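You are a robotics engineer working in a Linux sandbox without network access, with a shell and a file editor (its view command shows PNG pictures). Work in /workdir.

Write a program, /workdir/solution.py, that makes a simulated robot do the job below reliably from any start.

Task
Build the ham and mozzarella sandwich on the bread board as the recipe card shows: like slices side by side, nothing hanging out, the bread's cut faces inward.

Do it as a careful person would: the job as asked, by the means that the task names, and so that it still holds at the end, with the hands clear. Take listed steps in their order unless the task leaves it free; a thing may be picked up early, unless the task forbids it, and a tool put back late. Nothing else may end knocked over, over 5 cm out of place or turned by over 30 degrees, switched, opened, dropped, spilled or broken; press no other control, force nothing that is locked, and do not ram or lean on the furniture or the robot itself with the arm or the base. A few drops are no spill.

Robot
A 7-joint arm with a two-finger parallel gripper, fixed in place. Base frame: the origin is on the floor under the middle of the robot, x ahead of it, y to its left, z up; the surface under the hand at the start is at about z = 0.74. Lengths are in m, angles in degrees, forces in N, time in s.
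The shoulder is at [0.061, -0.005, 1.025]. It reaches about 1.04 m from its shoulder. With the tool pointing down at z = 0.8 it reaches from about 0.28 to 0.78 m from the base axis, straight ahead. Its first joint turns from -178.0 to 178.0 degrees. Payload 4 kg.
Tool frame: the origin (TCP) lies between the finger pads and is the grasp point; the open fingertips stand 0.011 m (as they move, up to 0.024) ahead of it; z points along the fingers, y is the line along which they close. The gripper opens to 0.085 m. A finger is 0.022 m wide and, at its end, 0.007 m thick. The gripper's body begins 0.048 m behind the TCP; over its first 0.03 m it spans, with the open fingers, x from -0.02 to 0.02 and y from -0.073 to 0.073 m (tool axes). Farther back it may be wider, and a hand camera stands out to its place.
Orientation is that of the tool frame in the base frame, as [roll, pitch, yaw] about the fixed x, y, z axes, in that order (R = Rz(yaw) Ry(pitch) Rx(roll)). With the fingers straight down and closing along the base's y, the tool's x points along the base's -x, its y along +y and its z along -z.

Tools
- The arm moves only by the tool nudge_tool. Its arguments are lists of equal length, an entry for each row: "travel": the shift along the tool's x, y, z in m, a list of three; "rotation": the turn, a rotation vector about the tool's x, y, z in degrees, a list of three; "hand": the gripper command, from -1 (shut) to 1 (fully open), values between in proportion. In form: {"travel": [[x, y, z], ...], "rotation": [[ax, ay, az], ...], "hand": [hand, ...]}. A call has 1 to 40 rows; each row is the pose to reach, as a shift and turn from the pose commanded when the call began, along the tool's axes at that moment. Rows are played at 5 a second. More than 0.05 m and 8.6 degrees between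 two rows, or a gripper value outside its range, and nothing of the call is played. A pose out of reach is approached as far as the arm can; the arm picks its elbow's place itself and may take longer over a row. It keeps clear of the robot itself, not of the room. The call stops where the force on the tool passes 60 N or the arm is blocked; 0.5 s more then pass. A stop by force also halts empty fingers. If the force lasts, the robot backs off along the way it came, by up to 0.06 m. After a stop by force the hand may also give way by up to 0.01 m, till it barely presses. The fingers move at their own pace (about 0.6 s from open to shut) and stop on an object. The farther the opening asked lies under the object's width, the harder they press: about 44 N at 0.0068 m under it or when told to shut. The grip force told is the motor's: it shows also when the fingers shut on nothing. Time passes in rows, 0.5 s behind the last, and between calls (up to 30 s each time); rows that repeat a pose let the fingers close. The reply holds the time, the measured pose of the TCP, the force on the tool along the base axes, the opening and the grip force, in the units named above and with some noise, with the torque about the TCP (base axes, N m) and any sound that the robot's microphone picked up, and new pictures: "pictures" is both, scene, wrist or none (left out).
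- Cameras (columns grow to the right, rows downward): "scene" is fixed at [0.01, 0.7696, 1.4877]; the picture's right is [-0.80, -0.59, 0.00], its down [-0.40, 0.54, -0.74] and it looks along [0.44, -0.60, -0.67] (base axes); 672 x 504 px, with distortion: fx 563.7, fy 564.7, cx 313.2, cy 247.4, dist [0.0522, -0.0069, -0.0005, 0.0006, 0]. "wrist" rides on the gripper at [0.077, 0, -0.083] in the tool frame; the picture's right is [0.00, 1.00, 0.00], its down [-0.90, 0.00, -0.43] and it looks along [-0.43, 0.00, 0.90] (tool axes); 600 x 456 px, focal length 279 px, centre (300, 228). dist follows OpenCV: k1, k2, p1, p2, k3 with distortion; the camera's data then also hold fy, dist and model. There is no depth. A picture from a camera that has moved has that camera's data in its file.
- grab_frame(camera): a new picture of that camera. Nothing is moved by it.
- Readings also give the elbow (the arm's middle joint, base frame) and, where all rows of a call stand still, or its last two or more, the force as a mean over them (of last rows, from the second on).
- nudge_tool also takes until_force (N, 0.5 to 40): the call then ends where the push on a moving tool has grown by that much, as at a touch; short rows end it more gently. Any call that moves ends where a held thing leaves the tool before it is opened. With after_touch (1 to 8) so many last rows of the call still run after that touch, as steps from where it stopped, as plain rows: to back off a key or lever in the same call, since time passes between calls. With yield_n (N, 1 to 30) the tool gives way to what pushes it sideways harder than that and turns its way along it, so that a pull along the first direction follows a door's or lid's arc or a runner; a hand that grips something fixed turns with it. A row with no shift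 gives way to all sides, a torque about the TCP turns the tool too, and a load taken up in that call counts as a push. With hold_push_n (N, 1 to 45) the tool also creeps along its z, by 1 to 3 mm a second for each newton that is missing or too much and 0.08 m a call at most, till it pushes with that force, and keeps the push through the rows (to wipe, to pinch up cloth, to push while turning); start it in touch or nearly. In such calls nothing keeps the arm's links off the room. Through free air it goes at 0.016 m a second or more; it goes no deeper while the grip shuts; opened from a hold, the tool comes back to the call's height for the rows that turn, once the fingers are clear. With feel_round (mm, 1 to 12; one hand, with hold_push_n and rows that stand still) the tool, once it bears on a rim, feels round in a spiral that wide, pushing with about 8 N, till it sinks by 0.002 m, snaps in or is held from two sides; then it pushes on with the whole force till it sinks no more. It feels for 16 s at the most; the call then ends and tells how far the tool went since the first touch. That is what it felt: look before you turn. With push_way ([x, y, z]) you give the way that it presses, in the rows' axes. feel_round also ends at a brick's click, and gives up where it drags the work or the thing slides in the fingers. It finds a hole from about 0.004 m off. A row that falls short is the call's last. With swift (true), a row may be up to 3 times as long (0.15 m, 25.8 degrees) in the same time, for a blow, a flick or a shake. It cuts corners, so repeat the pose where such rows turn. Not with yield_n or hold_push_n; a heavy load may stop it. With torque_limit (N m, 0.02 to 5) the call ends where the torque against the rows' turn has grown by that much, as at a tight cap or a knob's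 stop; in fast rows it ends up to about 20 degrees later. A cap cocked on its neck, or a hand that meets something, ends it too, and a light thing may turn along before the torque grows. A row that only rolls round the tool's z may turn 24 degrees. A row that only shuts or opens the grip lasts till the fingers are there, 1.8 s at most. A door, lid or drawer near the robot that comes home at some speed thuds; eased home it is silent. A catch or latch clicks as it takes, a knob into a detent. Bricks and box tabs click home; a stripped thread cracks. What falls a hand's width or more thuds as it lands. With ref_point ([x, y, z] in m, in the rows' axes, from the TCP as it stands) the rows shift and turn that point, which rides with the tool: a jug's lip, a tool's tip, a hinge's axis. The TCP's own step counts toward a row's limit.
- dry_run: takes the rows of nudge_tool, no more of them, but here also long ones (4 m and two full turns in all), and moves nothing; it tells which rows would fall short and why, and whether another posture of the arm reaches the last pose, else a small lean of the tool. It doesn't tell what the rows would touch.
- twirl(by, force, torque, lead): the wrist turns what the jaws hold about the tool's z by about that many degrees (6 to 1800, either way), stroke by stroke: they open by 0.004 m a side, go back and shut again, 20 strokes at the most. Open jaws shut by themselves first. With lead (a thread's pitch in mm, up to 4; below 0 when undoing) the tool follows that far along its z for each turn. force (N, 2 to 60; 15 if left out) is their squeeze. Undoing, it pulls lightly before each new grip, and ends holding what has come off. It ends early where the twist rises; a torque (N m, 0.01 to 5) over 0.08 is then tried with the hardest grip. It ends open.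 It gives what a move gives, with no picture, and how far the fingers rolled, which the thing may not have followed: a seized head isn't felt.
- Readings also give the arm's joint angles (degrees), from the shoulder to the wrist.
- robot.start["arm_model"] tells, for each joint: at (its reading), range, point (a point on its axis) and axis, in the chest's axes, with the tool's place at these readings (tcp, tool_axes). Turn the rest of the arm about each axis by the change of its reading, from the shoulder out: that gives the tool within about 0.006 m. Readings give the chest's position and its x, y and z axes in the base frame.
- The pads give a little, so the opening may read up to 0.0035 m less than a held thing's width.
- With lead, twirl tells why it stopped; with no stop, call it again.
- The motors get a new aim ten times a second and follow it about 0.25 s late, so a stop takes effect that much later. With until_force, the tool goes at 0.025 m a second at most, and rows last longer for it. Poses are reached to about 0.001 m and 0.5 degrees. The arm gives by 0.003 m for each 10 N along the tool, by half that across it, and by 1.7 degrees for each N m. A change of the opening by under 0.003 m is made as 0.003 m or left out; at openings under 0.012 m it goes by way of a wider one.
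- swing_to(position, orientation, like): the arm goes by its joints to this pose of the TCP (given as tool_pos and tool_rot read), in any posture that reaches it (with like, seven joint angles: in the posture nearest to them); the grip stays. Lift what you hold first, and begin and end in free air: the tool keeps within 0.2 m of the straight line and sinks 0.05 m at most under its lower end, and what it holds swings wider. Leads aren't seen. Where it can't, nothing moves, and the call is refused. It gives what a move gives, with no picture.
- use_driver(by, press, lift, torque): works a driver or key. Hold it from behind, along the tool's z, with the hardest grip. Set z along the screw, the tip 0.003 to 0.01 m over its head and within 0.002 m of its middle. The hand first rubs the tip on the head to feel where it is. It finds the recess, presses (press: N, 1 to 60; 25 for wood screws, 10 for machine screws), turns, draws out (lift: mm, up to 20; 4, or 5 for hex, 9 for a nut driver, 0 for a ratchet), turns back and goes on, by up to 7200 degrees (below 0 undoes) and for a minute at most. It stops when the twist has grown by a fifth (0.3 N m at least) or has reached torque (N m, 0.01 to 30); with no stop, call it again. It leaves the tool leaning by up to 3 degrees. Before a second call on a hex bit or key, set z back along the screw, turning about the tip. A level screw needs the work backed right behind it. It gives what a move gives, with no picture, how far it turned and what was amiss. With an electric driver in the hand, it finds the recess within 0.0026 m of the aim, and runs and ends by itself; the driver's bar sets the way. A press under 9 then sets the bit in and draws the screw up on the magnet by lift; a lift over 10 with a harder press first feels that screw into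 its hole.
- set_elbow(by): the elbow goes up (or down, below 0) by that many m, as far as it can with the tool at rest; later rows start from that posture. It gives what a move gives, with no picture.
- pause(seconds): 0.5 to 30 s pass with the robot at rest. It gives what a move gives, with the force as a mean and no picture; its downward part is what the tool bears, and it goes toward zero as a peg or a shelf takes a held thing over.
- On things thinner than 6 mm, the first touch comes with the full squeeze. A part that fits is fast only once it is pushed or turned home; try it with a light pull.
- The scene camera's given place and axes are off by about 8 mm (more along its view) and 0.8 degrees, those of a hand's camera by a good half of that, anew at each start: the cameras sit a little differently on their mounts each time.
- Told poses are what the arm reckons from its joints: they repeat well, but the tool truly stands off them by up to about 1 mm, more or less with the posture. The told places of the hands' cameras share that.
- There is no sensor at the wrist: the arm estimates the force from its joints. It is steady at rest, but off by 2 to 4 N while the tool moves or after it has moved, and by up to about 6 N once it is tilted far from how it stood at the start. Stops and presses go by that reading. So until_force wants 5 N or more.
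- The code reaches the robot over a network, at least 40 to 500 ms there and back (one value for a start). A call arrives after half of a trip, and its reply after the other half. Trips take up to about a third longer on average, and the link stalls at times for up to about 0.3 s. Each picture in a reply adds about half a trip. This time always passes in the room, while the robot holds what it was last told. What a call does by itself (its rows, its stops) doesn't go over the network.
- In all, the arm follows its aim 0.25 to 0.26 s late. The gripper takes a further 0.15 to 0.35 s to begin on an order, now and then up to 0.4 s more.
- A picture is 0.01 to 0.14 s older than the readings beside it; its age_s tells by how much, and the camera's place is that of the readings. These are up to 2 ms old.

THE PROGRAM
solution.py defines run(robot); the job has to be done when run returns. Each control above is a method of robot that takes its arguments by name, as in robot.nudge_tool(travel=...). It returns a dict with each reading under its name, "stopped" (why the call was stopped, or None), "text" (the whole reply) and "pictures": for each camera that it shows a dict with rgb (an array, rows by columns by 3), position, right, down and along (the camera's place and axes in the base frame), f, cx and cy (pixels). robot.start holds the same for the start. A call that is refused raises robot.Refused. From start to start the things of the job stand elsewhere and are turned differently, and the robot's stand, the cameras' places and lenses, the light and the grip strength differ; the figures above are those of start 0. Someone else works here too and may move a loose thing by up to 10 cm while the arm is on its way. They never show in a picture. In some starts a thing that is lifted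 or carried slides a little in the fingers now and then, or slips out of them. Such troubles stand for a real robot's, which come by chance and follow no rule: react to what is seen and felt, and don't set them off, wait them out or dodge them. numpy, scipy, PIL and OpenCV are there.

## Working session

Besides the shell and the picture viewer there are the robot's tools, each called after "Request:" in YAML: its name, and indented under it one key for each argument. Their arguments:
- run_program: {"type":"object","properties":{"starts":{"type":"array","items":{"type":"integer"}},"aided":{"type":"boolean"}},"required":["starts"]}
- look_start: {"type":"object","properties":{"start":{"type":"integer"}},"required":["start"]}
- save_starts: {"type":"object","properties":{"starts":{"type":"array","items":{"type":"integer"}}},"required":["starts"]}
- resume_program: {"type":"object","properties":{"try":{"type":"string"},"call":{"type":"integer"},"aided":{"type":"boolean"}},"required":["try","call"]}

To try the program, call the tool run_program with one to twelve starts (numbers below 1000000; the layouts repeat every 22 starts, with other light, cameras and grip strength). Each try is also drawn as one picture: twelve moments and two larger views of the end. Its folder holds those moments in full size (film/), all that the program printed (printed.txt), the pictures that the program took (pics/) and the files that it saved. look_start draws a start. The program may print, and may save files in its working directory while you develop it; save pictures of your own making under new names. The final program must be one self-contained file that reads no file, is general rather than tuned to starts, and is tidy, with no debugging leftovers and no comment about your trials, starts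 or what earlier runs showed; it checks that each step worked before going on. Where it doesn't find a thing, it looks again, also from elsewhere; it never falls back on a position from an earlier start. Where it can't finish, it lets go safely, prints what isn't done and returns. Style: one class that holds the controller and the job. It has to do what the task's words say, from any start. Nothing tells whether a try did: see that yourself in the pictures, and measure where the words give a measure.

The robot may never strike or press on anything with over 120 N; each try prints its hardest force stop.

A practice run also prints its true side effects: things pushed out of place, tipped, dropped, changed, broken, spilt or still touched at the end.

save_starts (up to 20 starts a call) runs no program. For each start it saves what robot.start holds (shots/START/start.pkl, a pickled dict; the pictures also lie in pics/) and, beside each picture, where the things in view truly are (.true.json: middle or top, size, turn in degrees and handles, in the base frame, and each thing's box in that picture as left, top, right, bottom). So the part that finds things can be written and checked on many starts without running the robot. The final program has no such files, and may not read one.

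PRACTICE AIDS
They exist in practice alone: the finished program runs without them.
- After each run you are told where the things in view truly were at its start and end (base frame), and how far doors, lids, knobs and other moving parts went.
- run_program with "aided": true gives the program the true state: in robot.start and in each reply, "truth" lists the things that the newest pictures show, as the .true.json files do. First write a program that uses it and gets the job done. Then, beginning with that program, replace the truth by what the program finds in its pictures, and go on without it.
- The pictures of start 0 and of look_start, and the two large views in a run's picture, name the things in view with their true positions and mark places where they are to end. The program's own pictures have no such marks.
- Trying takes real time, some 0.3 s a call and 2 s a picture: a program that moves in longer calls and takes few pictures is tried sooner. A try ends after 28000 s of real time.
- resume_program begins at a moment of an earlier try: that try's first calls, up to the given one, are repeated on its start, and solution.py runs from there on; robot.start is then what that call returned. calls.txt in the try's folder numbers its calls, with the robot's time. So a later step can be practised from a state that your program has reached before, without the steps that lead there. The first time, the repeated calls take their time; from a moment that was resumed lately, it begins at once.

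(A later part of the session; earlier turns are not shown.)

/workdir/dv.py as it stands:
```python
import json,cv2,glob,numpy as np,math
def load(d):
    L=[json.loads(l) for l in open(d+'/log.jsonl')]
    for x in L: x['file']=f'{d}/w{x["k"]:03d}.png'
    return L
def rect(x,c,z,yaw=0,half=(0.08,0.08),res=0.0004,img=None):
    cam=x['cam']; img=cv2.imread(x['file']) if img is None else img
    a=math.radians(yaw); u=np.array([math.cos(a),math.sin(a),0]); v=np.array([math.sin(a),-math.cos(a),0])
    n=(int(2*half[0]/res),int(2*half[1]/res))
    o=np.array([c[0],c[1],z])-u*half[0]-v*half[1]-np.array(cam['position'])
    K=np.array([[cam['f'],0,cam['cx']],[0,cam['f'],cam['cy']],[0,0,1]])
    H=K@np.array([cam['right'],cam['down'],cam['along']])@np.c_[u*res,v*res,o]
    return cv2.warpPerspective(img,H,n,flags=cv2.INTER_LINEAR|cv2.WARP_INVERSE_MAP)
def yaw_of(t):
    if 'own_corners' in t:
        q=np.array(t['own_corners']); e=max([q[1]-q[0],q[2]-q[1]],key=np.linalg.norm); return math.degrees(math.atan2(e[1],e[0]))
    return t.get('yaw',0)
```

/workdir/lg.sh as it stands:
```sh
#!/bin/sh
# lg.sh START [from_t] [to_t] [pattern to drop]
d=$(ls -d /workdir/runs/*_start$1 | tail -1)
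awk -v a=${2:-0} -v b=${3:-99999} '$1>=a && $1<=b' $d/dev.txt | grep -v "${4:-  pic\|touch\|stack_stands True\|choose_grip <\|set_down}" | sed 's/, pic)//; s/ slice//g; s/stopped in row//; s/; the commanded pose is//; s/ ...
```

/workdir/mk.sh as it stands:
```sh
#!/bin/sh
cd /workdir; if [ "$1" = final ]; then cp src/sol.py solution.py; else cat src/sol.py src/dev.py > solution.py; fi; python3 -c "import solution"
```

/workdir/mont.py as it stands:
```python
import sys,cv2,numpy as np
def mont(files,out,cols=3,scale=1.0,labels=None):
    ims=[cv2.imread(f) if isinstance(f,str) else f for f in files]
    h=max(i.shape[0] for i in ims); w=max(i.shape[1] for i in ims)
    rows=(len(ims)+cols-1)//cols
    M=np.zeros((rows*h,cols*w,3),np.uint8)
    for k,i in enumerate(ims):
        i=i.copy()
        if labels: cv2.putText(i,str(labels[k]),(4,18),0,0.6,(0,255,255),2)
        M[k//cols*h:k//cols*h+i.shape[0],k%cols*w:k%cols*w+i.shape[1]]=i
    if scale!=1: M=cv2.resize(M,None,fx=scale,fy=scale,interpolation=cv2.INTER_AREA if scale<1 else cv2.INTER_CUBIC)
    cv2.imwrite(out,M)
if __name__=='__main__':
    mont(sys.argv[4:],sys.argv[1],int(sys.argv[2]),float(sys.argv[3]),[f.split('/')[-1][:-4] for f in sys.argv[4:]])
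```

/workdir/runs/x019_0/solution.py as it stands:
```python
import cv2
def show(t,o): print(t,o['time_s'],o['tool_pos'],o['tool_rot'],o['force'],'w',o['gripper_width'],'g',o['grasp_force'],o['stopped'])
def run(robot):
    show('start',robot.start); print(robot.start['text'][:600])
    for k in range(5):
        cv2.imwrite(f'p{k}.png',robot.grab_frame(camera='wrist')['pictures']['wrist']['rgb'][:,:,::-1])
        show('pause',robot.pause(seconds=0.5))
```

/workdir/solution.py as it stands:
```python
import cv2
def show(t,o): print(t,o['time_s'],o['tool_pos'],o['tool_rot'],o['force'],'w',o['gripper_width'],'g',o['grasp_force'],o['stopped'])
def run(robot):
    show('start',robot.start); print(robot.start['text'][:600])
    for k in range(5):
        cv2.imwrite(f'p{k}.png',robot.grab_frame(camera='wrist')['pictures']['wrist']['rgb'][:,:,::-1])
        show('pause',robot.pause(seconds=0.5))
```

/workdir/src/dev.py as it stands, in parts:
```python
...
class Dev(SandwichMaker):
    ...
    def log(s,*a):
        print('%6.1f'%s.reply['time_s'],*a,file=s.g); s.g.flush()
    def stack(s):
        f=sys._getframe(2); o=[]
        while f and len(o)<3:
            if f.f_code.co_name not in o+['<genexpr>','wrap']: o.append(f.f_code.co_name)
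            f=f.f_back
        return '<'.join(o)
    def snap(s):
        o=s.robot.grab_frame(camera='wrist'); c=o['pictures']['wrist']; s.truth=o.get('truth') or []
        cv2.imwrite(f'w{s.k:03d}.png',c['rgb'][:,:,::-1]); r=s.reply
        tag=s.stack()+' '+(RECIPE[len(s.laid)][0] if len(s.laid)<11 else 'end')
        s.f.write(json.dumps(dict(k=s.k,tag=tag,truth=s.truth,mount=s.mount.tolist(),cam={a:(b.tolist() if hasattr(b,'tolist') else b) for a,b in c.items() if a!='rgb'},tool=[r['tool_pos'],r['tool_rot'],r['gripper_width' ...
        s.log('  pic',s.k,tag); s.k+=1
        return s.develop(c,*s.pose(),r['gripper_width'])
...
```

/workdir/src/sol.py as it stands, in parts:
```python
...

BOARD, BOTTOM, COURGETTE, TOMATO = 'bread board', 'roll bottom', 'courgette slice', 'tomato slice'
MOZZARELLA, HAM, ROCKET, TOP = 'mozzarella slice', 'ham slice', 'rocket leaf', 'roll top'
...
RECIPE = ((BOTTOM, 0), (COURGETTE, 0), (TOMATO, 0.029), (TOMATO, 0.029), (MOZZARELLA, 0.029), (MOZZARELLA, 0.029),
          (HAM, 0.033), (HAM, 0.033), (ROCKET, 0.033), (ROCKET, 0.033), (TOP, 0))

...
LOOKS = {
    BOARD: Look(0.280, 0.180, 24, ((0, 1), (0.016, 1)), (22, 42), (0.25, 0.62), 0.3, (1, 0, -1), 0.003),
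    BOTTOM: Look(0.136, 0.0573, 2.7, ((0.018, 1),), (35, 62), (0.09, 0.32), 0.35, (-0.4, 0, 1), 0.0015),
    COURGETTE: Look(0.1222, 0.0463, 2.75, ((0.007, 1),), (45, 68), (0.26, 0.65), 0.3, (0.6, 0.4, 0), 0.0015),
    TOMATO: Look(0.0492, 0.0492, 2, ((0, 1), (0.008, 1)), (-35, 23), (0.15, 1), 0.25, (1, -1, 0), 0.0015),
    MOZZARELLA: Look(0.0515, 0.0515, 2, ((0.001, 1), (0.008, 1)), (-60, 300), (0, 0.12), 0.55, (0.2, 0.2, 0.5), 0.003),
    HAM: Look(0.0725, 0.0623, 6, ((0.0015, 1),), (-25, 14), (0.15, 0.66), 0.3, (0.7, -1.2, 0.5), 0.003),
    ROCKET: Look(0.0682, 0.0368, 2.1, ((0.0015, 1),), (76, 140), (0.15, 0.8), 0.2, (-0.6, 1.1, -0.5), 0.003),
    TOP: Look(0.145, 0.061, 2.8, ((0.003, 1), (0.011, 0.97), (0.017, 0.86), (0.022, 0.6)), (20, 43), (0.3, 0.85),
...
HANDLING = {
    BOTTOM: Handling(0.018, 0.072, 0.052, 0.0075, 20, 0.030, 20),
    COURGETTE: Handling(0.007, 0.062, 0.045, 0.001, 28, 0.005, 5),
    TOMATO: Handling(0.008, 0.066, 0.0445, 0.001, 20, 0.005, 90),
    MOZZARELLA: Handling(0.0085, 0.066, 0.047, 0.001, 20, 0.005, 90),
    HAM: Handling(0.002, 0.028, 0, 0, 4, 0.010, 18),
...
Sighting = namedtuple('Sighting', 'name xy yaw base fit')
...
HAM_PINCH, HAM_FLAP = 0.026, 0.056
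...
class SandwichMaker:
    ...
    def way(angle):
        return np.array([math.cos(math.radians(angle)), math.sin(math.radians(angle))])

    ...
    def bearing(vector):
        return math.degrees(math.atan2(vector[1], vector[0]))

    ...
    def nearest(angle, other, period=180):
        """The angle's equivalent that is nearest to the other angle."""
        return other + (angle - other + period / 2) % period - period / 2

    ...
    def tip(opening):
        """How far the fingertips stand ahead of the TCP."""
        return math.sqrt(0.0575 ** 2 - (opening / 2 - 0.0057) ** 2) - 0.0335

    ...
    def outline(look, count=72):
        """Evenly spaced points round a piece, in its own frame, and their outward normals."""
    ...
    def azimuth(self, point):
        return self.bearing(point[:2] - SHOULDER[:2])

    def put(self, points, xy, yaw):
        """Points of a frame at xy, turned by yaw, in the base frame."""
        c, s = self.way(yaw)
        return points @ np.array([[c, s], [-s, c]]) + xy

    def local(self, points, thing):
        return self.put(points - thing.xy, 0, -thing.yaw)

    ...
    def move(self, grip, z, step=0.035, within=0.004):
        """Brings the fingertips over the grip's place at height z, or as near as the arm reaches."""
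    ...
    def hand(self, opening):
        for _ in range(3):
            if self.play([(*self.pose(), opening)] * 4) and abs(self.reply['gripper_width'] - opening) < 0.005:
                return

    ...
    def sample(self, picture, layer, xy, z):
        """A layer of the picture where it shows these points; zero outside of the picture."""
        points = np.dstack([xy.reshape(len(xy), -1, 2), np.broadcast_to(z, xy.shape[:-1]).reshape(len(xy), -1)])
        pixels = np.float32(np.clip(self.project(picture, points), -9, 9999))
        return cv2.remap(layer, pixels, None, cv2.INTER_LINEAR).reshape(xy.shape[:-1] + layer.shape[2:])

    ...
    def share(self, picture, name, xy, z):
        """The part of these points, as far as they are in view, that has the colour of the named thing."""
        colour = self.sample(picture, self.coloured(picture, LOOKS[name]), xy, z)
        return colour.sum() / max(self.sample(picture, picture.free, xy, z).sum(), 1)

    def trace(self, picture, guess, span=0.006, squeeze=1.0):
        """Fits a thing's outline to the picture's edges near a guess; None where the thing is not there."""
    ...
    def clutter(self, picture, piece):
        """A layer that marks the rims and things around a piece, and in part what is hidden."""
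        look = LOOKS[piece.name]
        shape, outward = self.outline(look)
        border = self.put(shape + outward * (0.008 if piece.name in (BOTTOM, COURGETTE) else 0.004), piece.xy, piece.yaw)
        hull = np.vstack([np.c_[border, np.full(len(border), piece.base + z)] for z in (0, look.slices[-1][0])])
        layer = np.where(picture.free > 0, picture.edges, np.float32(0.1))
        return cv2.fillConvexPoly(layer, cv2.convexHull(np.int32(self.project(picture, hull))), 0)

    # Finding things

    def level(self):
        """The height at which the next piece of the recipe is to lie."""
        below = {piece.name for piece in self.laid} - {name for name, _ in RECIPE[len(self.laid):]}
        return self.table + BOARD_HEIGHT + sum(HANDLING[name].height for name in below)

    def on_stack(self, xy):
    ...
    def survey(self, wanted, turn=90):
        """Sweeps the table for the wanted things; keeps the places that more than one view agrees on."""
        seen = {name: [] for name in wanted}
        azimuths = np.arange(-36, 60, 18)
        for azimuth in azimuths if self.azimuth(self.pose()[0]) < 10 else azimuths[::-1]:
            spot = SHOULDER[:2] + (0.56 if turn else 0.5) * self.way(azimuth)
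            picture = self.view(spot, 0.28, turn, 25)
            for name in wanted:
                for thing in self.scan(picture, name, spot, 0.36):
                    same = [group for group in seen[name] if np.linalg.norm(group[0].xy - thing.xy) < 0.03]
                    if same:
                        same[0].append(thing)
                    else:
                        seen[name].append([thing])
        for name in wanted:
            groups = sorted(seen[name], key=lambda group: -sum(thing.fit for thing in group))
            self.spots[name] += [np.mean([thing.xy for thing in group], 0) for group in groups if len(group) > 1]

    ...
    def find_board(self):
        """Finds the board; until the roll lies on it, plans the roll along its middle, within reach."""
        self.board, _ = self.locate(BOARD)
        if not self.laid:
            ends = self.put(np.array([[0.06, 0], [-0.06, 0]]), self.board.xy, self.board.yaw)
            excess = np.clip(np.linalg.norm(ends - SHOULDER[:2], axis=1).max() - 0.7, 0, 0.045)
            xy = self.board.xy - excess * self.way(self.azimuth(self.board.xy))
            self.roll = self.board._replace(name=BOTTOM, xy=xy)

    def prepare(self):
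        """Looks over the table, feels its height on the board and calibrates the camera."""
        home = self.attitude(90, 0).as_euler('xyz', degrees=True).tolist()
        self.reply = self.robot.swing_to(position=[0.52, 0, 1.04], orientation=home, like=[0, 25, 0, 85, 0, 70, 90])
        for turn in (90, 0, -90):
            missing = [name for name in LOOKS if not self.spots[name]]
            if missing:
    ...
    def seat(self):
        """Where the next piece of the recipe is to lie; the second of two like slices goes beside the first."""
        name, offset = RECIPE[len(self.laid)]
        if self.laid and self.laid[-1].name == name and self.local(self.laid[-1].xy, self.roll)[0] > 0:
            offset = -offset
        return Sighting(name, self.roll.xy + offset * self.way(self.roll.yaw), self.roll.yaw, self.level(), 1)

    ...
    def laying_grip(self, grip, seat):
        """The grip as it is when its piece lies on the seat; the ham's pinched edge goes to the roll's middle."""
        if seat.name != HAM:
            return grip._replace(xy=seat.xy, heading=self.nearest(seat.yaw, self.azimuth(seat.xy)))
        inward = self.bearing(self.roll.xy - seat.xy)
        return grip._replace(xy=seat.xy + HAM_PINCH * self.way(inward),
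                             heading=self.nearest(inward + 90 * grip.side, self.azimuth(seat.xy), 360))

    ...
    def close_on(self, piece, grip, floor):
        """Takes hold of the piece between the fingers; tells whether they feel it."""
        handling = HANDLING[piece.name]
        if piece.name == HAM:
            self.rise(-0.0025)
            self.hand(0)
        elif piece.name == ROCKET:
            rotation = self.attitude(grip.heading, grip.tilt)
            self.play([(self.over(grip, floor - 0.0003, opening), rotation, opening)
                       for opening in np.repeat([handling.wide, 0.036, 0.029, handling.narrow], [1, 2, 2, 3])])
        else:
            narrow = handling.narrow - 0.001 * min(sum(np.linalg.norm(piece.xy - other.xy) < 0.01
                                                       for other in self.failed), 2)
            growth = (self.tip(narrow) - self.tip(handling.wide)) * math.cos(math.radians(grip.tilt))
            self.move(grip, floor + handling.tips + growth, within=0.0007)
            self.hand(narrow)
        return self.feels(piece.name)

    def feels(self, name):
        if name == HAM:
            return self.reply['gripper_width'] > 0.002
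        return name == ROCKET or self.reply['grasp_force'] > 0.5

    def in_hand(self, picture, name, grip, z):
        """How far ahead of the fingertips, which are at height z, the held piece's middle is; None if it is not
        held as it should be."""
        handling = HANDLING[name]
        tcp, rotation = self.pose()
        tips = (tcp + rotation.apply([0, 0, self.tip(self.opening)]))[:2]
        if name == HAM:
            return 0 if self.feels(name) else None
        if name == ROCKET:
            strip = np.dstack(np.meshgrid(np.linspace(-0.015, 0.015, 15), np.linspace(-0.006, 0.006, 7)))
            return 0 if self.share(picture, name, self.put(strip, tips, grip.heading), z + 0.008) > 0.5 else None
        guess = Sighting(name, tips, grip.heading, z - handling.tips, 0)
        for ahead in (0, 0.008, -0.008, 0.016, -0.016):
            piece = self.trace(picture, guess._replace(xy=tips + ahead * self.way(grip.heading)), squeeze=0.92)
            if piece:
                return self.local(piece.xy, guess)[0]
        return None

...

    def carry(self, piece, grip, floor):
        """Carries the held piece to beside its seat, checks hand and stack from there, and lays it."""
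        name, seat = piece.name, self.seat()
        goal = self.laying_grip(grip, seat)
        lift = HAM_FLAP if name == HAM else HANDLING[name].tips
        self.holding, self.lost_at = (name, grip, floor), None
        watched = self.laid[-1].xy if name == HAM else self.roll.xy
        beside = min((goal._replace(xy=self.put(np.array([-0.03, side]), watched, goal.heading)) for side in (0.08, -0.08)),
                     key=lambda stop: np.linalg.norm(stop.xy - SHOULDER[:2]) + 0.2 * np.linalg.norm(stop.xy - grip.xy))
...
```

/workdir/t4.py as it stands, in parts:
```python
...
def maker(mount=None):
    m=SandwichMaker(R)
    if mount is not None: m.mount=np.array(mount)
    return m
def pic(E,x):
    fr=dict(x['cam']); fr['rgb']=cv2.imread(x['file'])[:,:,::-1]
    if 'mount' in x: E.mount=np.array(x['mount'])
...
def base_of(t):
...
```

```bash
cd /workdir && cat > tser.py <<'E'
import sys,glob,numpy as np
from dv import *
d=sorted(glob.glob('runs/*_start'+sys.argv[1]))[-1] if sys.argv[1].isdigit() else sys.argv[1]
L=load(d); names=sys.argv[2].split(','); a,b=(float(v) for v in sys.argv[3:5]) if len(sys.argv)>3 else (0,1e9)
roll=None;prev=None
for x in L:
    for t in x['truth']:
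        if t['name']=='roll bottom': roll=t
    if not a<=x['t']<=b or roll is None: continue
    y=math.radians(roll['yaw']); M=np.array([[math.cos(y),math.sin(y)],[-math.sin(y),math.cos(y)]]); o=[]
    for t in x['truth']:
        q=M@(np.array(t['centre'][:2])-roll['centre'][:2])*1000
        if t['name'][:3] in names and np.linalg.norm(q)<75:
            s='%s(%.0f,%.0f,z%.0f)'%(t['name'][:3],q[0],q[1],t['centre'][2]*1000-756)
            if 'own_corners' in t: s+=str(sorted((int(round((M@(np.array(c[:2])-roll['centre'][:2]))[0]*1000)),int(round(c[2]*1000-756))) for c in t['own_corners'])).replace(' ','')
            o.append(s)
    if o and o!=prev: print(x['k'],x['t'],x['tag'][:12],' '.join(o))
    prev=o or prev
E
python3 tser.py runs/018_start0 ham,moz 460 900; echo;python3 tser.py runs/018_start16 ham,roc 300 800 | head -12; echo; python3 tser.py runs/013_start11 ham,moz 250 500
```

```text
76 465.7 view<locate< moz(-30,0,z38) moz(34,1,z38)
81 499.6 view<locate< moz(-30,0,z38) moz(34,1,z38) ham(-36,-0,z43)[(-67,36),(-67,37),(-6,45),(-5,52)]
85 520.2 carry<advanc moz(-30,0,z38) moz(34,1,z38) ham(-36,-0,z43)[(-67,36),(-67,37),(-6,45),(-5,52)] ham(46,-29,z95)[(34,117),(34,120),(47,65),(48,66)]
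86 533.3 view<locate< moz(-30,0,z38) moz(34,1,z38) ham(-48,-2,z39)[(-75,22),(-71,21),(-19,47),(-19,48)] ham(32,-0,z42)[(-1,38),(2,36),(63,40),(63,41)]

50 309.6 carry<advanc ham(55,34,z94)[(44,119),(45,118),(55,63),(58,65)]
51 324.7 view<locate< ham(38,1,z43)[(6,50),(8,48),(68,32),(69,36)]
58 385.8 view<locate< ham(46,1,z41)[(15,47),(16,49),(68,20),(77,33)] ham(-33,-2,z43)[(-65,35),(-65,38),(-3,49),(-1,46)]
64 438.4 view<locate< ham(47,1,z40)[(15,45),(16,47),(73,25),(76,30)] ham(-33,-2,z43)[(-65,35),(-65,38),(-3,49),(-1,46)] roc(35,-0,z50)[(10,54),(12,53),(58,44),(60,46)]

45 257.0 grip ham sli moz(-28,-2,z31) moz(29,1,z31)
47 267.8 hover ham sl moz(-28,-2,z31) moz(29,1,z31) ham(-56,-2,z82)[(-61,53),(-56,50),(-47,106),(-44,105)]
48 271.6 set ham slic moz(-28,-2,z31) moz(29,1,z31) ham(-30,-1,z42)[(-59,33),(-58,32),(-4,53),(-1,52)]
49 280.6 placed ham s moz(-28,-2,z31) moz(29,1,z31) ham(-29,1,z35)[(-61,32),(-60,34),(2,31),(2,32)]
53 308.1 hover ham sl moz(-28,-2,z31) moz(29,1,z31) ham(-29,1,z35)[(-61,32),(-60,34),(2,31),(2,32)] ham(59,7,z82)[(46,105),(49,107),(57,49),(66,53)]
54 311.9 set ham slic moz(-28,-2,z31) moz(29,1,z31) ham(-29,1,z35)[(-61,32),(-60,34),(2,31),(2,32)] ham(33,5,z41)[(4,50),(7,55),(61,30),(61,33)]
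55 320.9 placed ham s moz(-28,-2,z31) moz(29,1,z31) ham(-29,1,z35)[(-61,32),(-60,34),(1,29),(2,32)] ham(30,4,z37)[(-2,45),(1,36),(60,29),(64,33)]
63 376.1 placed rocke moz(-28,-2,z31) moz(29,1,z31) ham(-29,1,z35)[(-61,31),(-60,34),(0,29),(2,32)] ham(30,4,z37)[(-2,45),(1,36),(60,30),(64,33)]
68 419.2 placed rocke moz(-28,-2,z31) moz(29,1,z31) ham(-29,1,z35)[(-61,31),(-60,34),(0,28),(2,32)] ham(30,4,z37)[(-2,45),(1,35),(60,30),(64,33)]
78 470.5 hover roll t moz(-28,-1,z31) moz(29,1,z31) ham(-29,1,z35)[(-61,32),(-60,34),(0,29),(2,32)] ham(30,4,z37)[(-2,45),(1,35),(60,30),(64,33)]
```

```bash
cd /workdir && mv runs/019_start0 runs/x019_0; python3 - <<'E'
from dv import *
from mont import mont
ims=[];lab=[]
for d,f in [('runs/018_start0',lambda x:'mozz' in x['tag'] and x['tag'].startswith('carry')),('runs/018_start4',lambda x:'mozz' in x['tag'] and x['tag'].startswith('carry')),('runs/018_start0',lambda x:'rock' in x['tag'] and x['tag'].startswith('carry')),('runs/018_start16',lambda x:'rock' in x['tag'] and x['tag'].startswith('carry'))]:
    S=[x for x in load(d) if f(x)]
    for x in (S[:4]+S[-2:] if 'mozz' in S[0]['tag'] else S[:8][::1][:6]): ims.append(cv2.imread(x['file'])[140:400,170:430]); lab.append('%d t%.0f'%(x['k'],x['t']))
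mont(ims,'my/a.png',6,0.9,lab)
E
```

```text
(no output)
```

View /workdir/my/a.png

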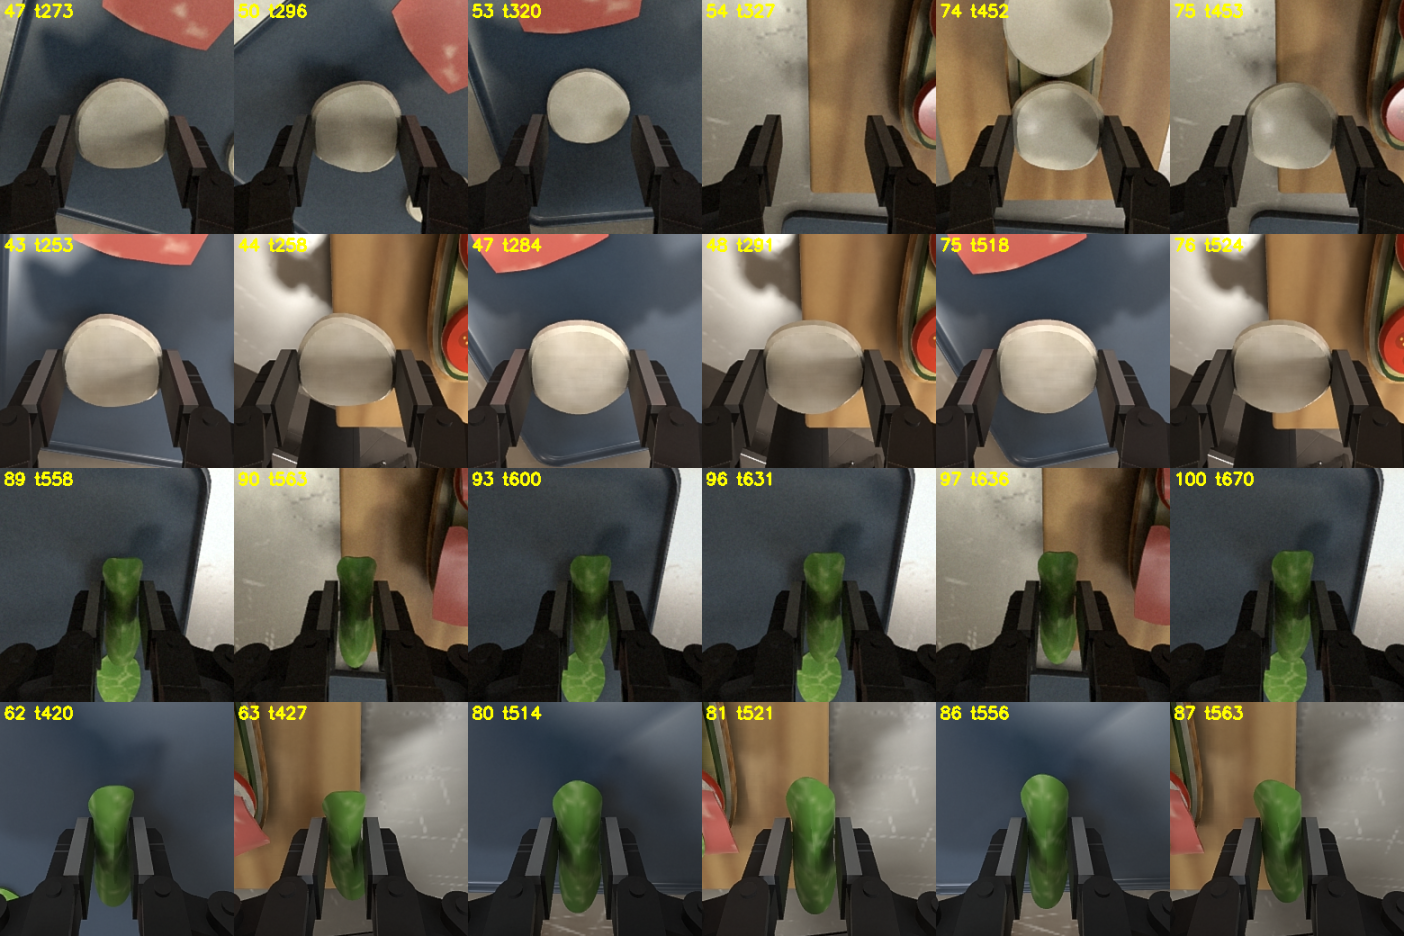

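```bash
cd /workdir && cat > t9.py <<'E'
from t5 import *
import sys
st={}
for d in sorted(glob.glob('runs/'+sys.argv[1]+'*')):
    L=load(d); E=maker(); pic(E,L[0])
    for x in L:
        tag,_,nm=x['tag'].partition(' ')
        if not tag.startswith('lower'): continue
        T=[t for t in x['truth'] if t['name']==nm]
        if not T: continue
        t=min(T,key=lambda t:np.linalg.norm(np.array(t['centre'])-x['tool'][0])); p=pic(E,x); c=np.array(t['centre'][:2])
        b=0.744 if t['centre'][2]<0.76 else base_of(t)
        r=E.trace(p,Sighting(nm,c+0.001,yaw_of(t)+1,b,0)); g=E.dbg
        lk=LOOKS[nm]; h=E.sample(p,p.hsv,E.put(np.vstack([E.outline(lk)[0]*s for s in(.2,.4,.6,.8)]),c,yaw_of(t)),b+lk.slices[-1][0])
        st.setdefault(nm,[]).append([g['fit'],g['seen'],g['scale'],g['colour'],np.linalg.norm(g['xy']-c)*1000,*np.percentile(h,20,axis=0),*np.percentile(h,80,axis=0)])
        if not r: print(d,x['k'],nm,np.round(st[nm][-1],2))
np.set_printoptions(linewidth=200,precision=2,suppress=True)
for k,v in st.items(): v=np.array(v); print(k,len(v),'\n  min',v.min(0),'\n  max',v.max(0))
E
python3 t9.py 018
```

```text
runs/018_start0 44 mozzarella slice [ 1.    1.    0.98  0.27  1.15 39.26  0.07  0.48 46.51  0.12  0.55]
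runs/018_start0 71 mozzarella slice [9.600e-01 1.000e+00 9.700e-01 2.600e-01 1.610e+00 4.273e+01 3.000e-02
 5.300e-01 5.518e+01 5.000e-02 5.500e-01]
roll bottom 4 
  min [ 1.    1.    0.99  0.96  0.61 41.47  0.2   0.51 42.46  0.24  0.56] 
  max [ 1.    1.    1.    1.    1.76 43.1   0.23  0.7  46.99  0.27  0.76]
courgette slice 15 
  min [ 0.85  1.    0.96  1.    0.14 50.44  0.34  0.46 52.5   0.42  0.59] 
  max [ 1.    1.    1.01  1.    1.38 51.63  0.41  0.74 53.23  0.45  0.87]
tomato slice 6 
  min [ 1.    1.    0.98  0.96  0.51  8.8   0.79  0.39 12.01  0.82  0.47] 
  max [ 1.    1.    0.99  0.98  1.68  9.19  0.84  0.58 14.68  0.9   0.68]
mozzarella slice 22 
  min [ 0.96  1.    0.97  0.26  0.23 39.22  0.03  0.48 43.99  0.05  0.55] 
  max [ 1.    1.    1.    1.    2.25 55.87  0.08  0.89 64.18  0.12  0.91]
ham slice 5 
  min [1.   0.83 0.99 1.   0.1  3.73 0.46 0.51 4.67 0.52 0.59] 
  max [1.   0.86 0.99 1.   1.29 4.21 0.5  0.59 5.74 0.54 0.68]
rocket leaf 17 
  min [ 0.96  1.    0.97  1.    0.43 90.73  0.42  0.34 94.25  0.5   0.43] 
  max [ 1.    1.    1.    1.    1.38 92.12  0.49  0.47 96.6   0.58  0.54]
```

```bash
cd /workdir && python3 - <<'E'
s=open('src/sol.py').read()
def rep(a,b,n=1):
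    global s
    assert s.count(a)>=1,a
    s=s.replace(a,b)
rep("(-60, 300), (0, 0.12), 0.55,","(-60, 300), (0, 0.14), 0.38,")
rep("(76, 140), (0.15, 0.8), 0.2,","(76, 140), (0.15, 0.95), 0.08,")
rep("(35, 62), (0.09, 0.32), 0.35,","(35, 62), (0.09, 0.32), 0.3,")
rep("(45, 68), (0.26, 0.65), 0.3,","(45, 68), (0.26, 0.65), 0.25,")
rep("(HAM, 0.033), (HAM, 0.033), (ROCKET, 0.033), (ROCKET, 0.033)","(HAM, 0.031), (HAM, 0.031), (ROCKET, 0.032), (ROCKET, 0.032)")
rep("0.062, 0.045, 0.001, 28","0.062, 0.0465, 0.001, 28")
rep("0.066, 0.0445, 0.001","0.066, 0.045, 0.001")
rep("0.066, 0.047, 0.001","0.066, 0.0475, 0.001")
rep("np.arange(-36, 60, 18)","np.arange(-39, 60, 13)")
rep('''        """The grip as it is when its piece lies on the seat; the ham's pinched edge goes to the roll's middle."""''','''        """The grip as it is when its piece lies on the seat. Both hams have their pinched edge the same way, so
        that the fingers let go of the second one over the smooth edge of the first."""''')
rep('''        inward = self.bearing(self.roll.xy - seat.xy)
        return grip._replace(xy=seat.xy + HAM_PINCH * self.way(inward),
                             heading=self.nearest(inward + 90 * grip.side, self.azimuth(seat.xy), 360))''','''        return grip._replace(xy=seat.xy + HAM_PINCH * self.way(seat.yaw),
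                             heading=self.nearest(seat.yaw + 90 * grip.side, self.azimuth(seat.xy), 360))''')
a=s.index("            narrow = handling.narrow - 0.001 * min("); b=s.index("        return self.feels(piece.name)")
s=s[:a]+'''            look = LOOKS[piece.name]
            along = np.linalg.norm(grip.xy - piece.xy) / (look.length / 2)
            narrow = handling.narrow * (1 - along ** look.power) ** (1 / look.power)
            growth = (self.tip(narrow) - self.tip(handling.wide)) * math.cos(math.radians(grip.tilt))
            self.move(grip, floor + handling.tips + growth, within=0.0007)
            squeeze = min(1.5 + 0.6 * sum(np.linalg.norm(grip.xy - other.xy) < 0.015 for other in self.failed), 3)
            self.hand(narrow)
            # The jaws make no small steps, so each tighter grip starts from a wider opening.
            for opening in narrow - 0.001 * np.arange(1, 6):
                if self.reply['grasp_force'] > squeeze:
                    break
                self.hand(opening + 0.009)
                self.hand(opening)
'''+s[b:]
rep('''        if name == HAM:
            return 0 if self.feels(name) else None''','''        if name in (HAM, MOZZARELLA):
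            return 0 if self.feels(name) else None''')
rep('''                return self.local(piece.xy, guess)[0]
''','''                slid = self.local(piece.xy, guess)[0]
                return slid if abs(slid) > 0.0035 else 0
''')
a=s.index("        if not self.laid:\n            shape, outward = self.outline(LOOKS[BOTTOM])"); b=s.index("    def carry(self")
s=s[:a]+'''        if not self.laid:
            shape, outward = self.outline(LOOKS[BOTTOM])
            around = self.put(np.vstack([shape * 0.5, shape + outward * 0.015]), self.roll.xy, self.roll.yaw)
            return self.share(picture, BOARD, around, self.level()) > 0.7
        last = self.laid[-1]
        piece = self.trace(picture, last)
        if piece and last.name not in (HAM, ROCKET):
            return np.linalg.norm(piece.xy - last.xy) < 0.005
        inside = self.put(self.outline(LOOKS[last.name])[0] * 0.5, last.xy, last.yaw)
        return self.share(picture, last.name, inside, last.base + HANDLING[last.name].height) > 0.7

'''+s[b:]
open('src/sol.py','w').write(s)
d=open('src/dev.py').read()
d=d.replace("""            r=s.reply
            if r['stopped']""","""            r=s.reply
            s.log('   >',s.stack(),len(rows),'miss',np.round((np.array(r['tool_pos'])-rows[-1][0])*1000,1),'F',r['force'][2],'cmd %.1f w %.1f g'%(rows[-1][2]*1000,r['gripper_width']*1000),r['grasp_force'])
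            if r['stopped']""")
open('src/dev.py','w').write(d)
E
sed -i 's/grep -v "${4/grep -v "${V:-    > }" | grep -v "${4/' lg.sh; ./mk.sh
```

```text
(no output)
```

Request:
run_program:
  starts: [0,11,16,4,2,7]
  aided: true

```text
start 0: the program ran to its end; ended at 480 s after 320 calls; force stops 0; side effects: none; picture: runs/020_start0/film.png
truly, at the start (base frame, m): roll bottom middle [0.453, 0.522, 0.753], turned -83.0 degrees; courgette slice middle [0.622, 0.543, 0.747], turned -83.0 degrees; tomato slice middle [0.435, -0.015, 0.748], turned -51.0 degrees; tomato slice middle [0.415, -0.121, 0.748], turned -1.0 degrees; mozzarella slice middle [0.506, -0.028, 0.749]; mozzarella slice middle [0.487, -0.134, 0.749]; ham slice middle [0.583, -0.043, 0.745], its own corners [[0.562, -0.006, 0.745], [0.55, -0.069, 0.745], [0.604, -0.08, 0.745], [0.616, -0.016, 0.745]], 100% lying open; ham slice middle [0.562, -0.149, 0.745], its own corners [[0.541, -0.112, 0.745], [0.53, -0.175, 0.745], [0.583, -0.185, 0.745], [0.596, -0.122, 0.745]], 100% lying open; rocket leaf middle [0.651, -0.056, 0.745], its own corners [[0.643, -0.03, 0.745], [0.634, -0.077, 0.745], [0.66, -0.083, 0.745], [0.669, -0.034, 0.745]], 100% lying open; rocket leaf middle [0.631, -0.162, 0.745], its own corners [[0.623, -0.135, 0.746], [0.614, -0.183, 0.746], [0.639, -0.188, 0.746], [0.649, -0.14, 0.746]], 100% lying open; roll top middle [0.537, 0.533, 0.756], turned -83.0 degrees; bread board middle [0.538, 0.229, 0.748], turned 86.0 degrees; blue platter middle [0.536, -0.089, 0.745], turned -101.0 degrees
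truly, at the end (base frame, m): roll bottom middle [0.537, 0.229, 0.765], turned -94.0 degrees; courgette slice middle [0.538, 0.228, 0.778], turned -94.0 degrees; tomato slice middle [0.54, 0.258, 0.785], turned 22.0 degrees; ham slice middle [0.543, 0.262, 0.797], its own corners [[0.569, 0.229, 0.795], [0.572, 0.291, 0.793], [0.519, 0.295, 0.794], [0.514, 0.233, 0.793]], 100% lying open; ham slice middle [0.535, 0.197, 0.798], its own corners [[0.51, 0.231, 0.795], [0.505, 0.169, 0.794], [0.56, 0.164, 0.794], [0.565, 0.227, 0.797]], 100% lying open; roll top middle [0.539, 0.229, 0.815], turned -95.0 degrees; bread board middle [0.538, 0.229, 0.748], turned 86.0 degrees; blue platter middle [0.536, -0.089, 0.745], turned -101.0 degrees; recipe card middle [0.859, 0.201, 0.873], turned -88.0 degrees; blue platter middle [0.557, 0.535, 0.745], turned -83.0 degrees
The sandwich is built.

start 11: the program ran to its end; ended at 658 s after 348 calls; force stops 0; side effects: none; picture: runs/020_start11/film.png
truly, at the start (base frame, m): roll bottom middle [0.513, 0.557, 0.753], turned -83.0 degrees; courgette slice middle [0.682, 0.577, 0.747], turned -83.0 degrees; tomato slice middle [0.577, -0.005, 0.748], turned -63.0 degrees; tomato slice middle [0.534, -0.105, 0.748], turned -13.0 degrees; mozzarella slice middle [0.643, -0.033, 0.749]; mozzarella slice middle [0.601, -0.133, 0.749]; ham slice middle [0.715, -0.064, 0.745], its own corners [[0.702, -0.024, 0.745], [0.677, -0.083, 0.745], [0.727, -0.105, 0.745], [0.753, -0.045, 0.745]], 100% lying open; ham slice middle [0.672, -0.164, 0.745], its own corners [[0.659, -0.122, 0.745], [0.635, -0.182, 0.745], [0.685, -0.203, 0.745], [0.711, -0.145, 0.745]], 100% lying open; rocket leaf middle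 [0.779, -0.092, 0.745], its own corners [[0.777, -0.064, 0.745], [0.758, -0.109, 0.745], [0.781, -0.12, 0.745], [0.801, -0.074, 0.745]], 100% lying open; rocket leaf middle [0.737, -0.191, 0.745], its own corners [[0.734, -0.163, 0.746], [0.715, -0.208, 0.746], [0.739, -0.218, 0.746], [0.758, -0.173, 0.746]], 100% lying open; roll top middle [0.598, 0.567, 0.756], turned -83.0 degrees; bread board middle [0.651, 0.255, 0.748], turned -84.0 degrees
truly, at the end (base frame, m): roll bottom middle [0.65, 0.256, 0.765], turned -84.0 degrees; courgette slice middle [0.649, 0.255, 0.778], turned -84.0 degrees; tomato slice middle [0.652, 0.227, 0.785], turned 33.0 degrees; tomato slice middle [0.646, 0.285, 0.785], turned 95.0 degrees; ham slice middle [0.654, 0.225, 0.799], its own corners [[0.625, 0.254, 0.801], [0.629, 0.192, 0.795], [0.684, 0.196, 0.795], [0.678, 0.259, 0.798]], 100% lying open; ham slice middle [0.647, 0.288, 0.798], its own corners [[0.618, 0.317, 0.794], [0.622, 0.255, 0.797], [0.676, 0.259, 0.793], [0.672, 0.32, 0.792]], 100% lying open; rocket leaf middle [0.729, -0.003, 0.753], its own corners [[0.706, -0.017, 0.756], [0.734, 0.022, 0.763], [0.753, 0.011, 0.752], [0.725, -0.03, 0.745]], 100% lying open; rocket leaf middle [0.646, 0.287, 0.804], its own corners [[0.63, 0.311, 0.803], [0.636, 0.262, 0.804], [0.661, 0.265, 0.804], [0.655, 0.314, 0.803]], 100% lying open; roll top middle [0.598, 0.567, 0.756], turned -83.0 degrees; bread board middle [0.651, 0.255, 0.748], turned -84.0 degrees; blue platter middle [0.659, -0.099, 0.745], turned -113.0 degrees
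Stopped: the rocket leaf will not come to lie on its seat. Not laid: rocket leaf, roll top.

start 16: the program ran to its end; ended at 758 s after 500 calls; force stops 0; side effects: none; picture: runs/020_start16/film.png
truly, at the start (base frame, m): roll bottom middle [0.534, 0.455, 0.753], turned -102.0 degrees; courgette slice middle [0.7, 0.419, 0.747], turned -102.0 degrees; tomato slice middle [0.571, -0.112, 0.748], turned -38.0 degrees; tomato slice middle [0.575, -0.22, 0.748], turned 12.0 degrees; mozzarella slice middle [0.643, -0.109, 0.749]; mozzarella slice middle [0.648, -0.217, 0.749]; ham slice middle [0.721, -0.106, 0.745], its own corners [[0.692, -0.075, 0.745], [0.695, -0.139, 0.745], [0.75, -0.137, 0.745], [0.747, -0.072, 0.745]], 100% lying open; ham slice middle [0.725, -0.214, 0.745], its own corners [[0.696, -0.182, 0.745], [0.699, -0.247, 0.745], [0.754, -0.244, 0.745], [0.752, -0.18, 0.745]], 100% lying open; rocket leaf middle [0.791, -0.103, 0.745], its own corners [[0.777, -0.079, 0.745], [0.779, -0.128, 0.745], [0.805, -0.127, 0.745], [0.803, -0.077, 0.745]], 100% lying open; rocket leaf middle [0.795, -0.211, 0.745], its own corners [[0.781, -0.186, 0.746], [0.783, -0.235, 0.746], [0.809, -0.234, 0.746], [0.807, -0.185, 0.746]], 100% lying open; roll top middle [0.617, 0.437, 0.756], turned -102.0 degrees; bread board middle [0.666, 0.143, 0.748], turned 170.0 degrees; blue platter middle [0.637, 0.433, 0.745], turned -102.0 degrees
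truly, at the end (base frame, m): roll bottom middle [0.666, 0.143, 0.765], turned 170.0 degrees; courgette slice middle [0.666, 0.142, 0.778], turned 170.0 degrees; ham slice middle [0.698, 0.136, 0.799], its own corners [[0.734, 0.157, 0.794], [0.673, 0.169, 0.8], [0.661, 0.117, 0.802], [0.723, 0.103, 0.795]], 100% lying open; ham slice middle [0.635, 0.147, 0.798], its own corners [[0.598, 0.128, 0.794], [0.659, 0.114, 0.796], [0.671, 0.167, 0.796], [0.611, 0.179, 0.791]], 99% lying open; rocket leaf middle [0.635, 0.147, 0.804], its own corners [[0.61, 0.137, 0.802], [0.658, 0.132, 0.803], [0.661, 0.156, 0.802], [0.612, 0.161, 0.803]], 100% lying open; rocket leaf middle [0.691, -0.023, 0.747], its own corners [[0.667, -0.036, 0.75], [0.715, -0.034, 0.749], [0.715, -0.012, 0.743], [0.666, -0.013, 0.743]], 100% lying open; roll top middle [0.617, 0.437, 0.756], turned -102.0 degrees; bread board middle [0.666, 0.143, 0.748], turned 170.0 degrees; blue platter middle [0.686, -0.154, 0.745], turned -87.0 degrees
Stopped: the rocket leaf will not come to lie on its seat. Not laid: rocket leaf, roll top.

start 4: the program ran to its end; ended at 678 s after 438 calls; force stops 0; side effects: none; picture: runs/020_start4/film.png
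truly, at the start (base frame, m): roll bottom middle [0.524, 0.534, 0.753], turned -91.0 degrees; courgette slice middle [0.694, 0.532, 0.747], turned -91.0 degrees; tomato slice middle [0.537, -0.037, 0.748], turned -41.0 degrees; tomato slice middle [0.535, -0.145, 0.748], turned 9.0 degrees; mozzarella slice middle [0.61, -0.038, 0.749]; mozzarella slice middle [0.608, -0.146, 0.749]; ham slice middle [0.687, -0.04, 0.745], its own corners [[0.661, -0.007, 0.745], [0.659, -0.071, 0.745], [0.715, -0.073, 0.745], [0.716, -0.008, 0.745]], 100% lying open; ham slice middle [0.685, -0.148, 0.745], its own corners [[0.658, -0.115, 0.745], [0.657, -0.179, 0.745], [0.712, -0.18, 0.745], [0.714, -0.116, 0.745]], 100% lying open; rocket leaf middle [0.757, -0.041, 0.745], its own corners [[0.745, -0.017, 0.745], [0.744, -0.065, 0.745], [0.77, -0.066, 0.745], [0.771, -0.017, 0.745]], 100% lying open; rocket leaf middle [0.755, -0.149, 0.745], its own corners [[0.742, -0.124, 0.746], [0.742, -0.173, 0.746], [0.767, -0.174, 0.746], [0.769, -0.125, 0.746]], 100% lying open; roll top middle [0.609, 0.533, 0.756], turned -91.0 degrees; bread board middle [0.659, 0.214, 0.748], turned 32.0 degrees; blue platter middle [0.649, -0.093, 0.745], turned -91.0 degrees
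truly, at the end (base frame, m): roll bottom middle [0.661, 0.213, 0.765], turned -145.0 degrees; courgette slice middle [0.66, 0.213, 0.778], turned -144.0 degrees; ham slice middle [0.688, 0.232, 0.798], its own corners [[0.7, 0.271, 0.792], [0.648, 0.239, 0.795], [0.676, 0.192, 0.797], [0.729, 0.226, 0.792]], 100% lying open; ham slice middle [0.634, 0.196, 0.798], its own corners [[0.647, 0.237, 0.796], [0.594, 0.202, 0.793], [0.622, 0.156, 0.796], [0.676, 0.19, 0.798]], 100% lying open; roll top middle [0.659, 0.215, 0.815], turned -148.0 degrees; bread board middle [0.659, 0.215, 0.748], turned 32.0 degrees; blue platter middle [0.649, -0.093, 0.745], turned -91.0 degrees
The sandwich is built.

start 2: the program ran to its end; ended at 489 s after 334 calls; force stops 0; side effects: none; picture: runs/020_start2/film.png
truly, at the start (base frame, m): roll bottom middle [0.375, 0.518, 0.753], turned -91.0 degrees; courgette slice middle [0.545, 0.515, 0.747], turned -91.0 degrees; tomato slice middle [0.372, -0.104, 0.748], turned -37.0 degrees; tomato slice middle [0.378, -0.212, 0.748], turned 13.0 degrees; mozzarella slice middle [0.444, -0.1, 0.749]; mozzarella slice middle [0.45, -0.208, 0.749]; ham slice middle [0.521, -0.096, 0.745], its own corners [[0.492, -0.065, 0.745], [0.496, -0.129, 0.745], [0.551, -0.127, 0.745], [0.547, -0.062, 0.745]], 100% lying open; ham slice middle [0.528, -0.204, 0.745], its own corners [[0.498, -0.173, 0.745], [0.502, -0.237, 0.745], [0.557, -0.234, 0.745], [0.554, -0.169, 0.745]], 100% lying open; rocket leaf middle [0.591, -0.092, 0.745], its own corners [[0.577, -0.068, 0.745], [0.58, -0.117, 0.745], [0.606, -0.116, 0.745], [0.603, -0.066, 0.745]], 100% lying open; rocket leaf middle [0.597, -0.2, 0.745],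 its own corners [[0.583, -0.175, 0.746], [0.586, -0.224, 0.746], [0.611, -0.223, 0.746], [0.609, -0.174, 0.746]], 100% lying open; roll top middle [0.46, 0.517, 0.756], turned -91.0 degrees; bread board middle [0.534, 0.168, 0.748], turned 114.0 degrees; blue platter middle [0.487, -0.152, 0.745], turned -87.0 degrees
truly, at the end (base frame, m): roll bottom middle [0.536, 0.17, 0.765], turned 114.0 degrees; courgette slice middle [0.536, 0.171, 0.778], turned 114.0 degrees; ham slice middle [0.55, 0.136, 0.797], its own corners [[0.513, 0.155, 0.797], [0.537, 0.097, 0.791], [0.587, 0.118, 0.791], [0.563, 0.176, 0.795]], 100% lying open; ham slice middle [0.522, 0.201, 0.798], its own corners [[0.485, 0.219, 0.793], [0.509, 0.162, 0.796], [0.559, 0.183, 0.798], [0.535, 0.238, 0.791]], 100% lying open; roll top middle [0.535, 0.174, 0.814], turned 113.0 degrees; bread board middle [0.534, 0.168, 0.748], turned 114.0 degrees; recipe card middle [0.817, 0.272, 0.873], turned -87.0 degrees; blue platter middle [0.488, -0.152, 0.745], turned -87.0 degrees
The sandwich is built.

start 7: the program ran to its end; ended at 676 s after 374 calls; force stops 0; side effects: deli courgette broken; picture: runs/020_start7/film.png
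truly, at the start (base frame, m): roll bottom middle [0.491, 0.578, 0.753], turned -101.0 degrees; courgette slice middle [0.658, 0.545, 0.747], turned -101.0 degrees; tomato slice middle [0.469, -0.076, 0.748], turned -30.0 degrees; tomato slice middle [0.487, -0.182, 0.748], turned 20.0 degrees; mozzarella slice middle [0.54, -0.063, 0.749]; mozzarella slice middle [0.559, -0.17, 0.749]; ham slice middle [0.617, -0.05, 0.745], its own corners [[0.584, -0.024, 0.745], [0.595, -0.086, 0.745], [0.65, -0.078, 0.745], [0.639, -0.014, 0.745]], 100% lying open; ham slice middle [0.635, -0.157, 0.745], its own corners [[0.602, -0.129, 0.745], [0.614, -0.193, 0.745], [0.667, -0.184, 0.745], [0.657, -0.12, 0.745]], 100% lying open; rocket leaf middle [0.686, -0.039, 0.745], its own corners [[0.669, -0.017, 0.745], [0.677, -0.065, 0.745], [0.703, -0.061, 0.745], [0.695, -0.012, 0.745]], 100% lying open; rocket leaf middle [0.704, -0.145, 0.745], its own corners [[0.687, -0.123, 0.746], [0.696, -0.171, 0.746], [0.721, -0.167, 0.746], [0.713, -0.118, 0.746]], 100% lying open; roll top middle [0.575, 0.561, 0.756], turned -101.0 degrees; bread board middle [0.583, 0.237, 0.748], turned -95.0 degrees; blue platter middle [0.59, -0.11, 0.745], turned -80.0 degrees
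truly, at the end (base frame, m): roll bottom middle [0.584, 0.237, 0.765], turned -94.0 degrees; courgette slice middle [0.585, 0.236, 0.778], turned -94.0 degrees; tomato slice middle [0.475, -0.082, 0.748], turned -29.0 degrees; tomato slice middle [0.487, -0.182, 0.748], turned 20.0 degrees; mozzarella slice middle [0.54, -0.063, 0.749]; mozzarella slice middle [0.559, -0.17, 0.749]; ham slice middle [0.617, -0.05, 0.745], its own corners [[0.584, -0.024, 0.745], [0.595, -0.086, 0.745], [0.65, -0.078, 0.745], [0.639, -0.014, 0.745]], 100% lying open; ham slice middle [0.635, -0.157, 0.745], its own corners [[0.602, -0.129, 0.745], [0.614, -0.193, 0.745], [0.667, -0.184, 0.745], [0.657, -0.12, 0.745]], 100% lying open; rocket leaf middle [0.686, -0.039, 0.745], its own corners [[0.669, -0.017, 0.745], [0.677, -0.065, 0.745], [0.703, -0.061, 0.745], [0.695, -0.012, 0.745]], 100% lying open; rocket leaf middle [0.704, -0.145, 0.745], its own corners [[0.687, -0.123, 0.746], [0.696, -0.171, 0.746], [0.721, -0.167, 0.746], [0.713, -0.118, 0.746]], 100% lying open; roll top middle [0.575, 0.561, 0.756], turned -101.0 degrees; bread board middle [0.583, 0.237, 0.748], turned -95.0 degrees; blue platter middle [0.59, -0.11, 0.745], turned -80.0 degrees
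Stopped: the tomato slice will not come to lie on its seat. Not laid: tomato slice, tomato slice, mozzarella slice, mozzarella slice, ham slice, ham slice, rocket leaf, rocket leaf, roll top.
```

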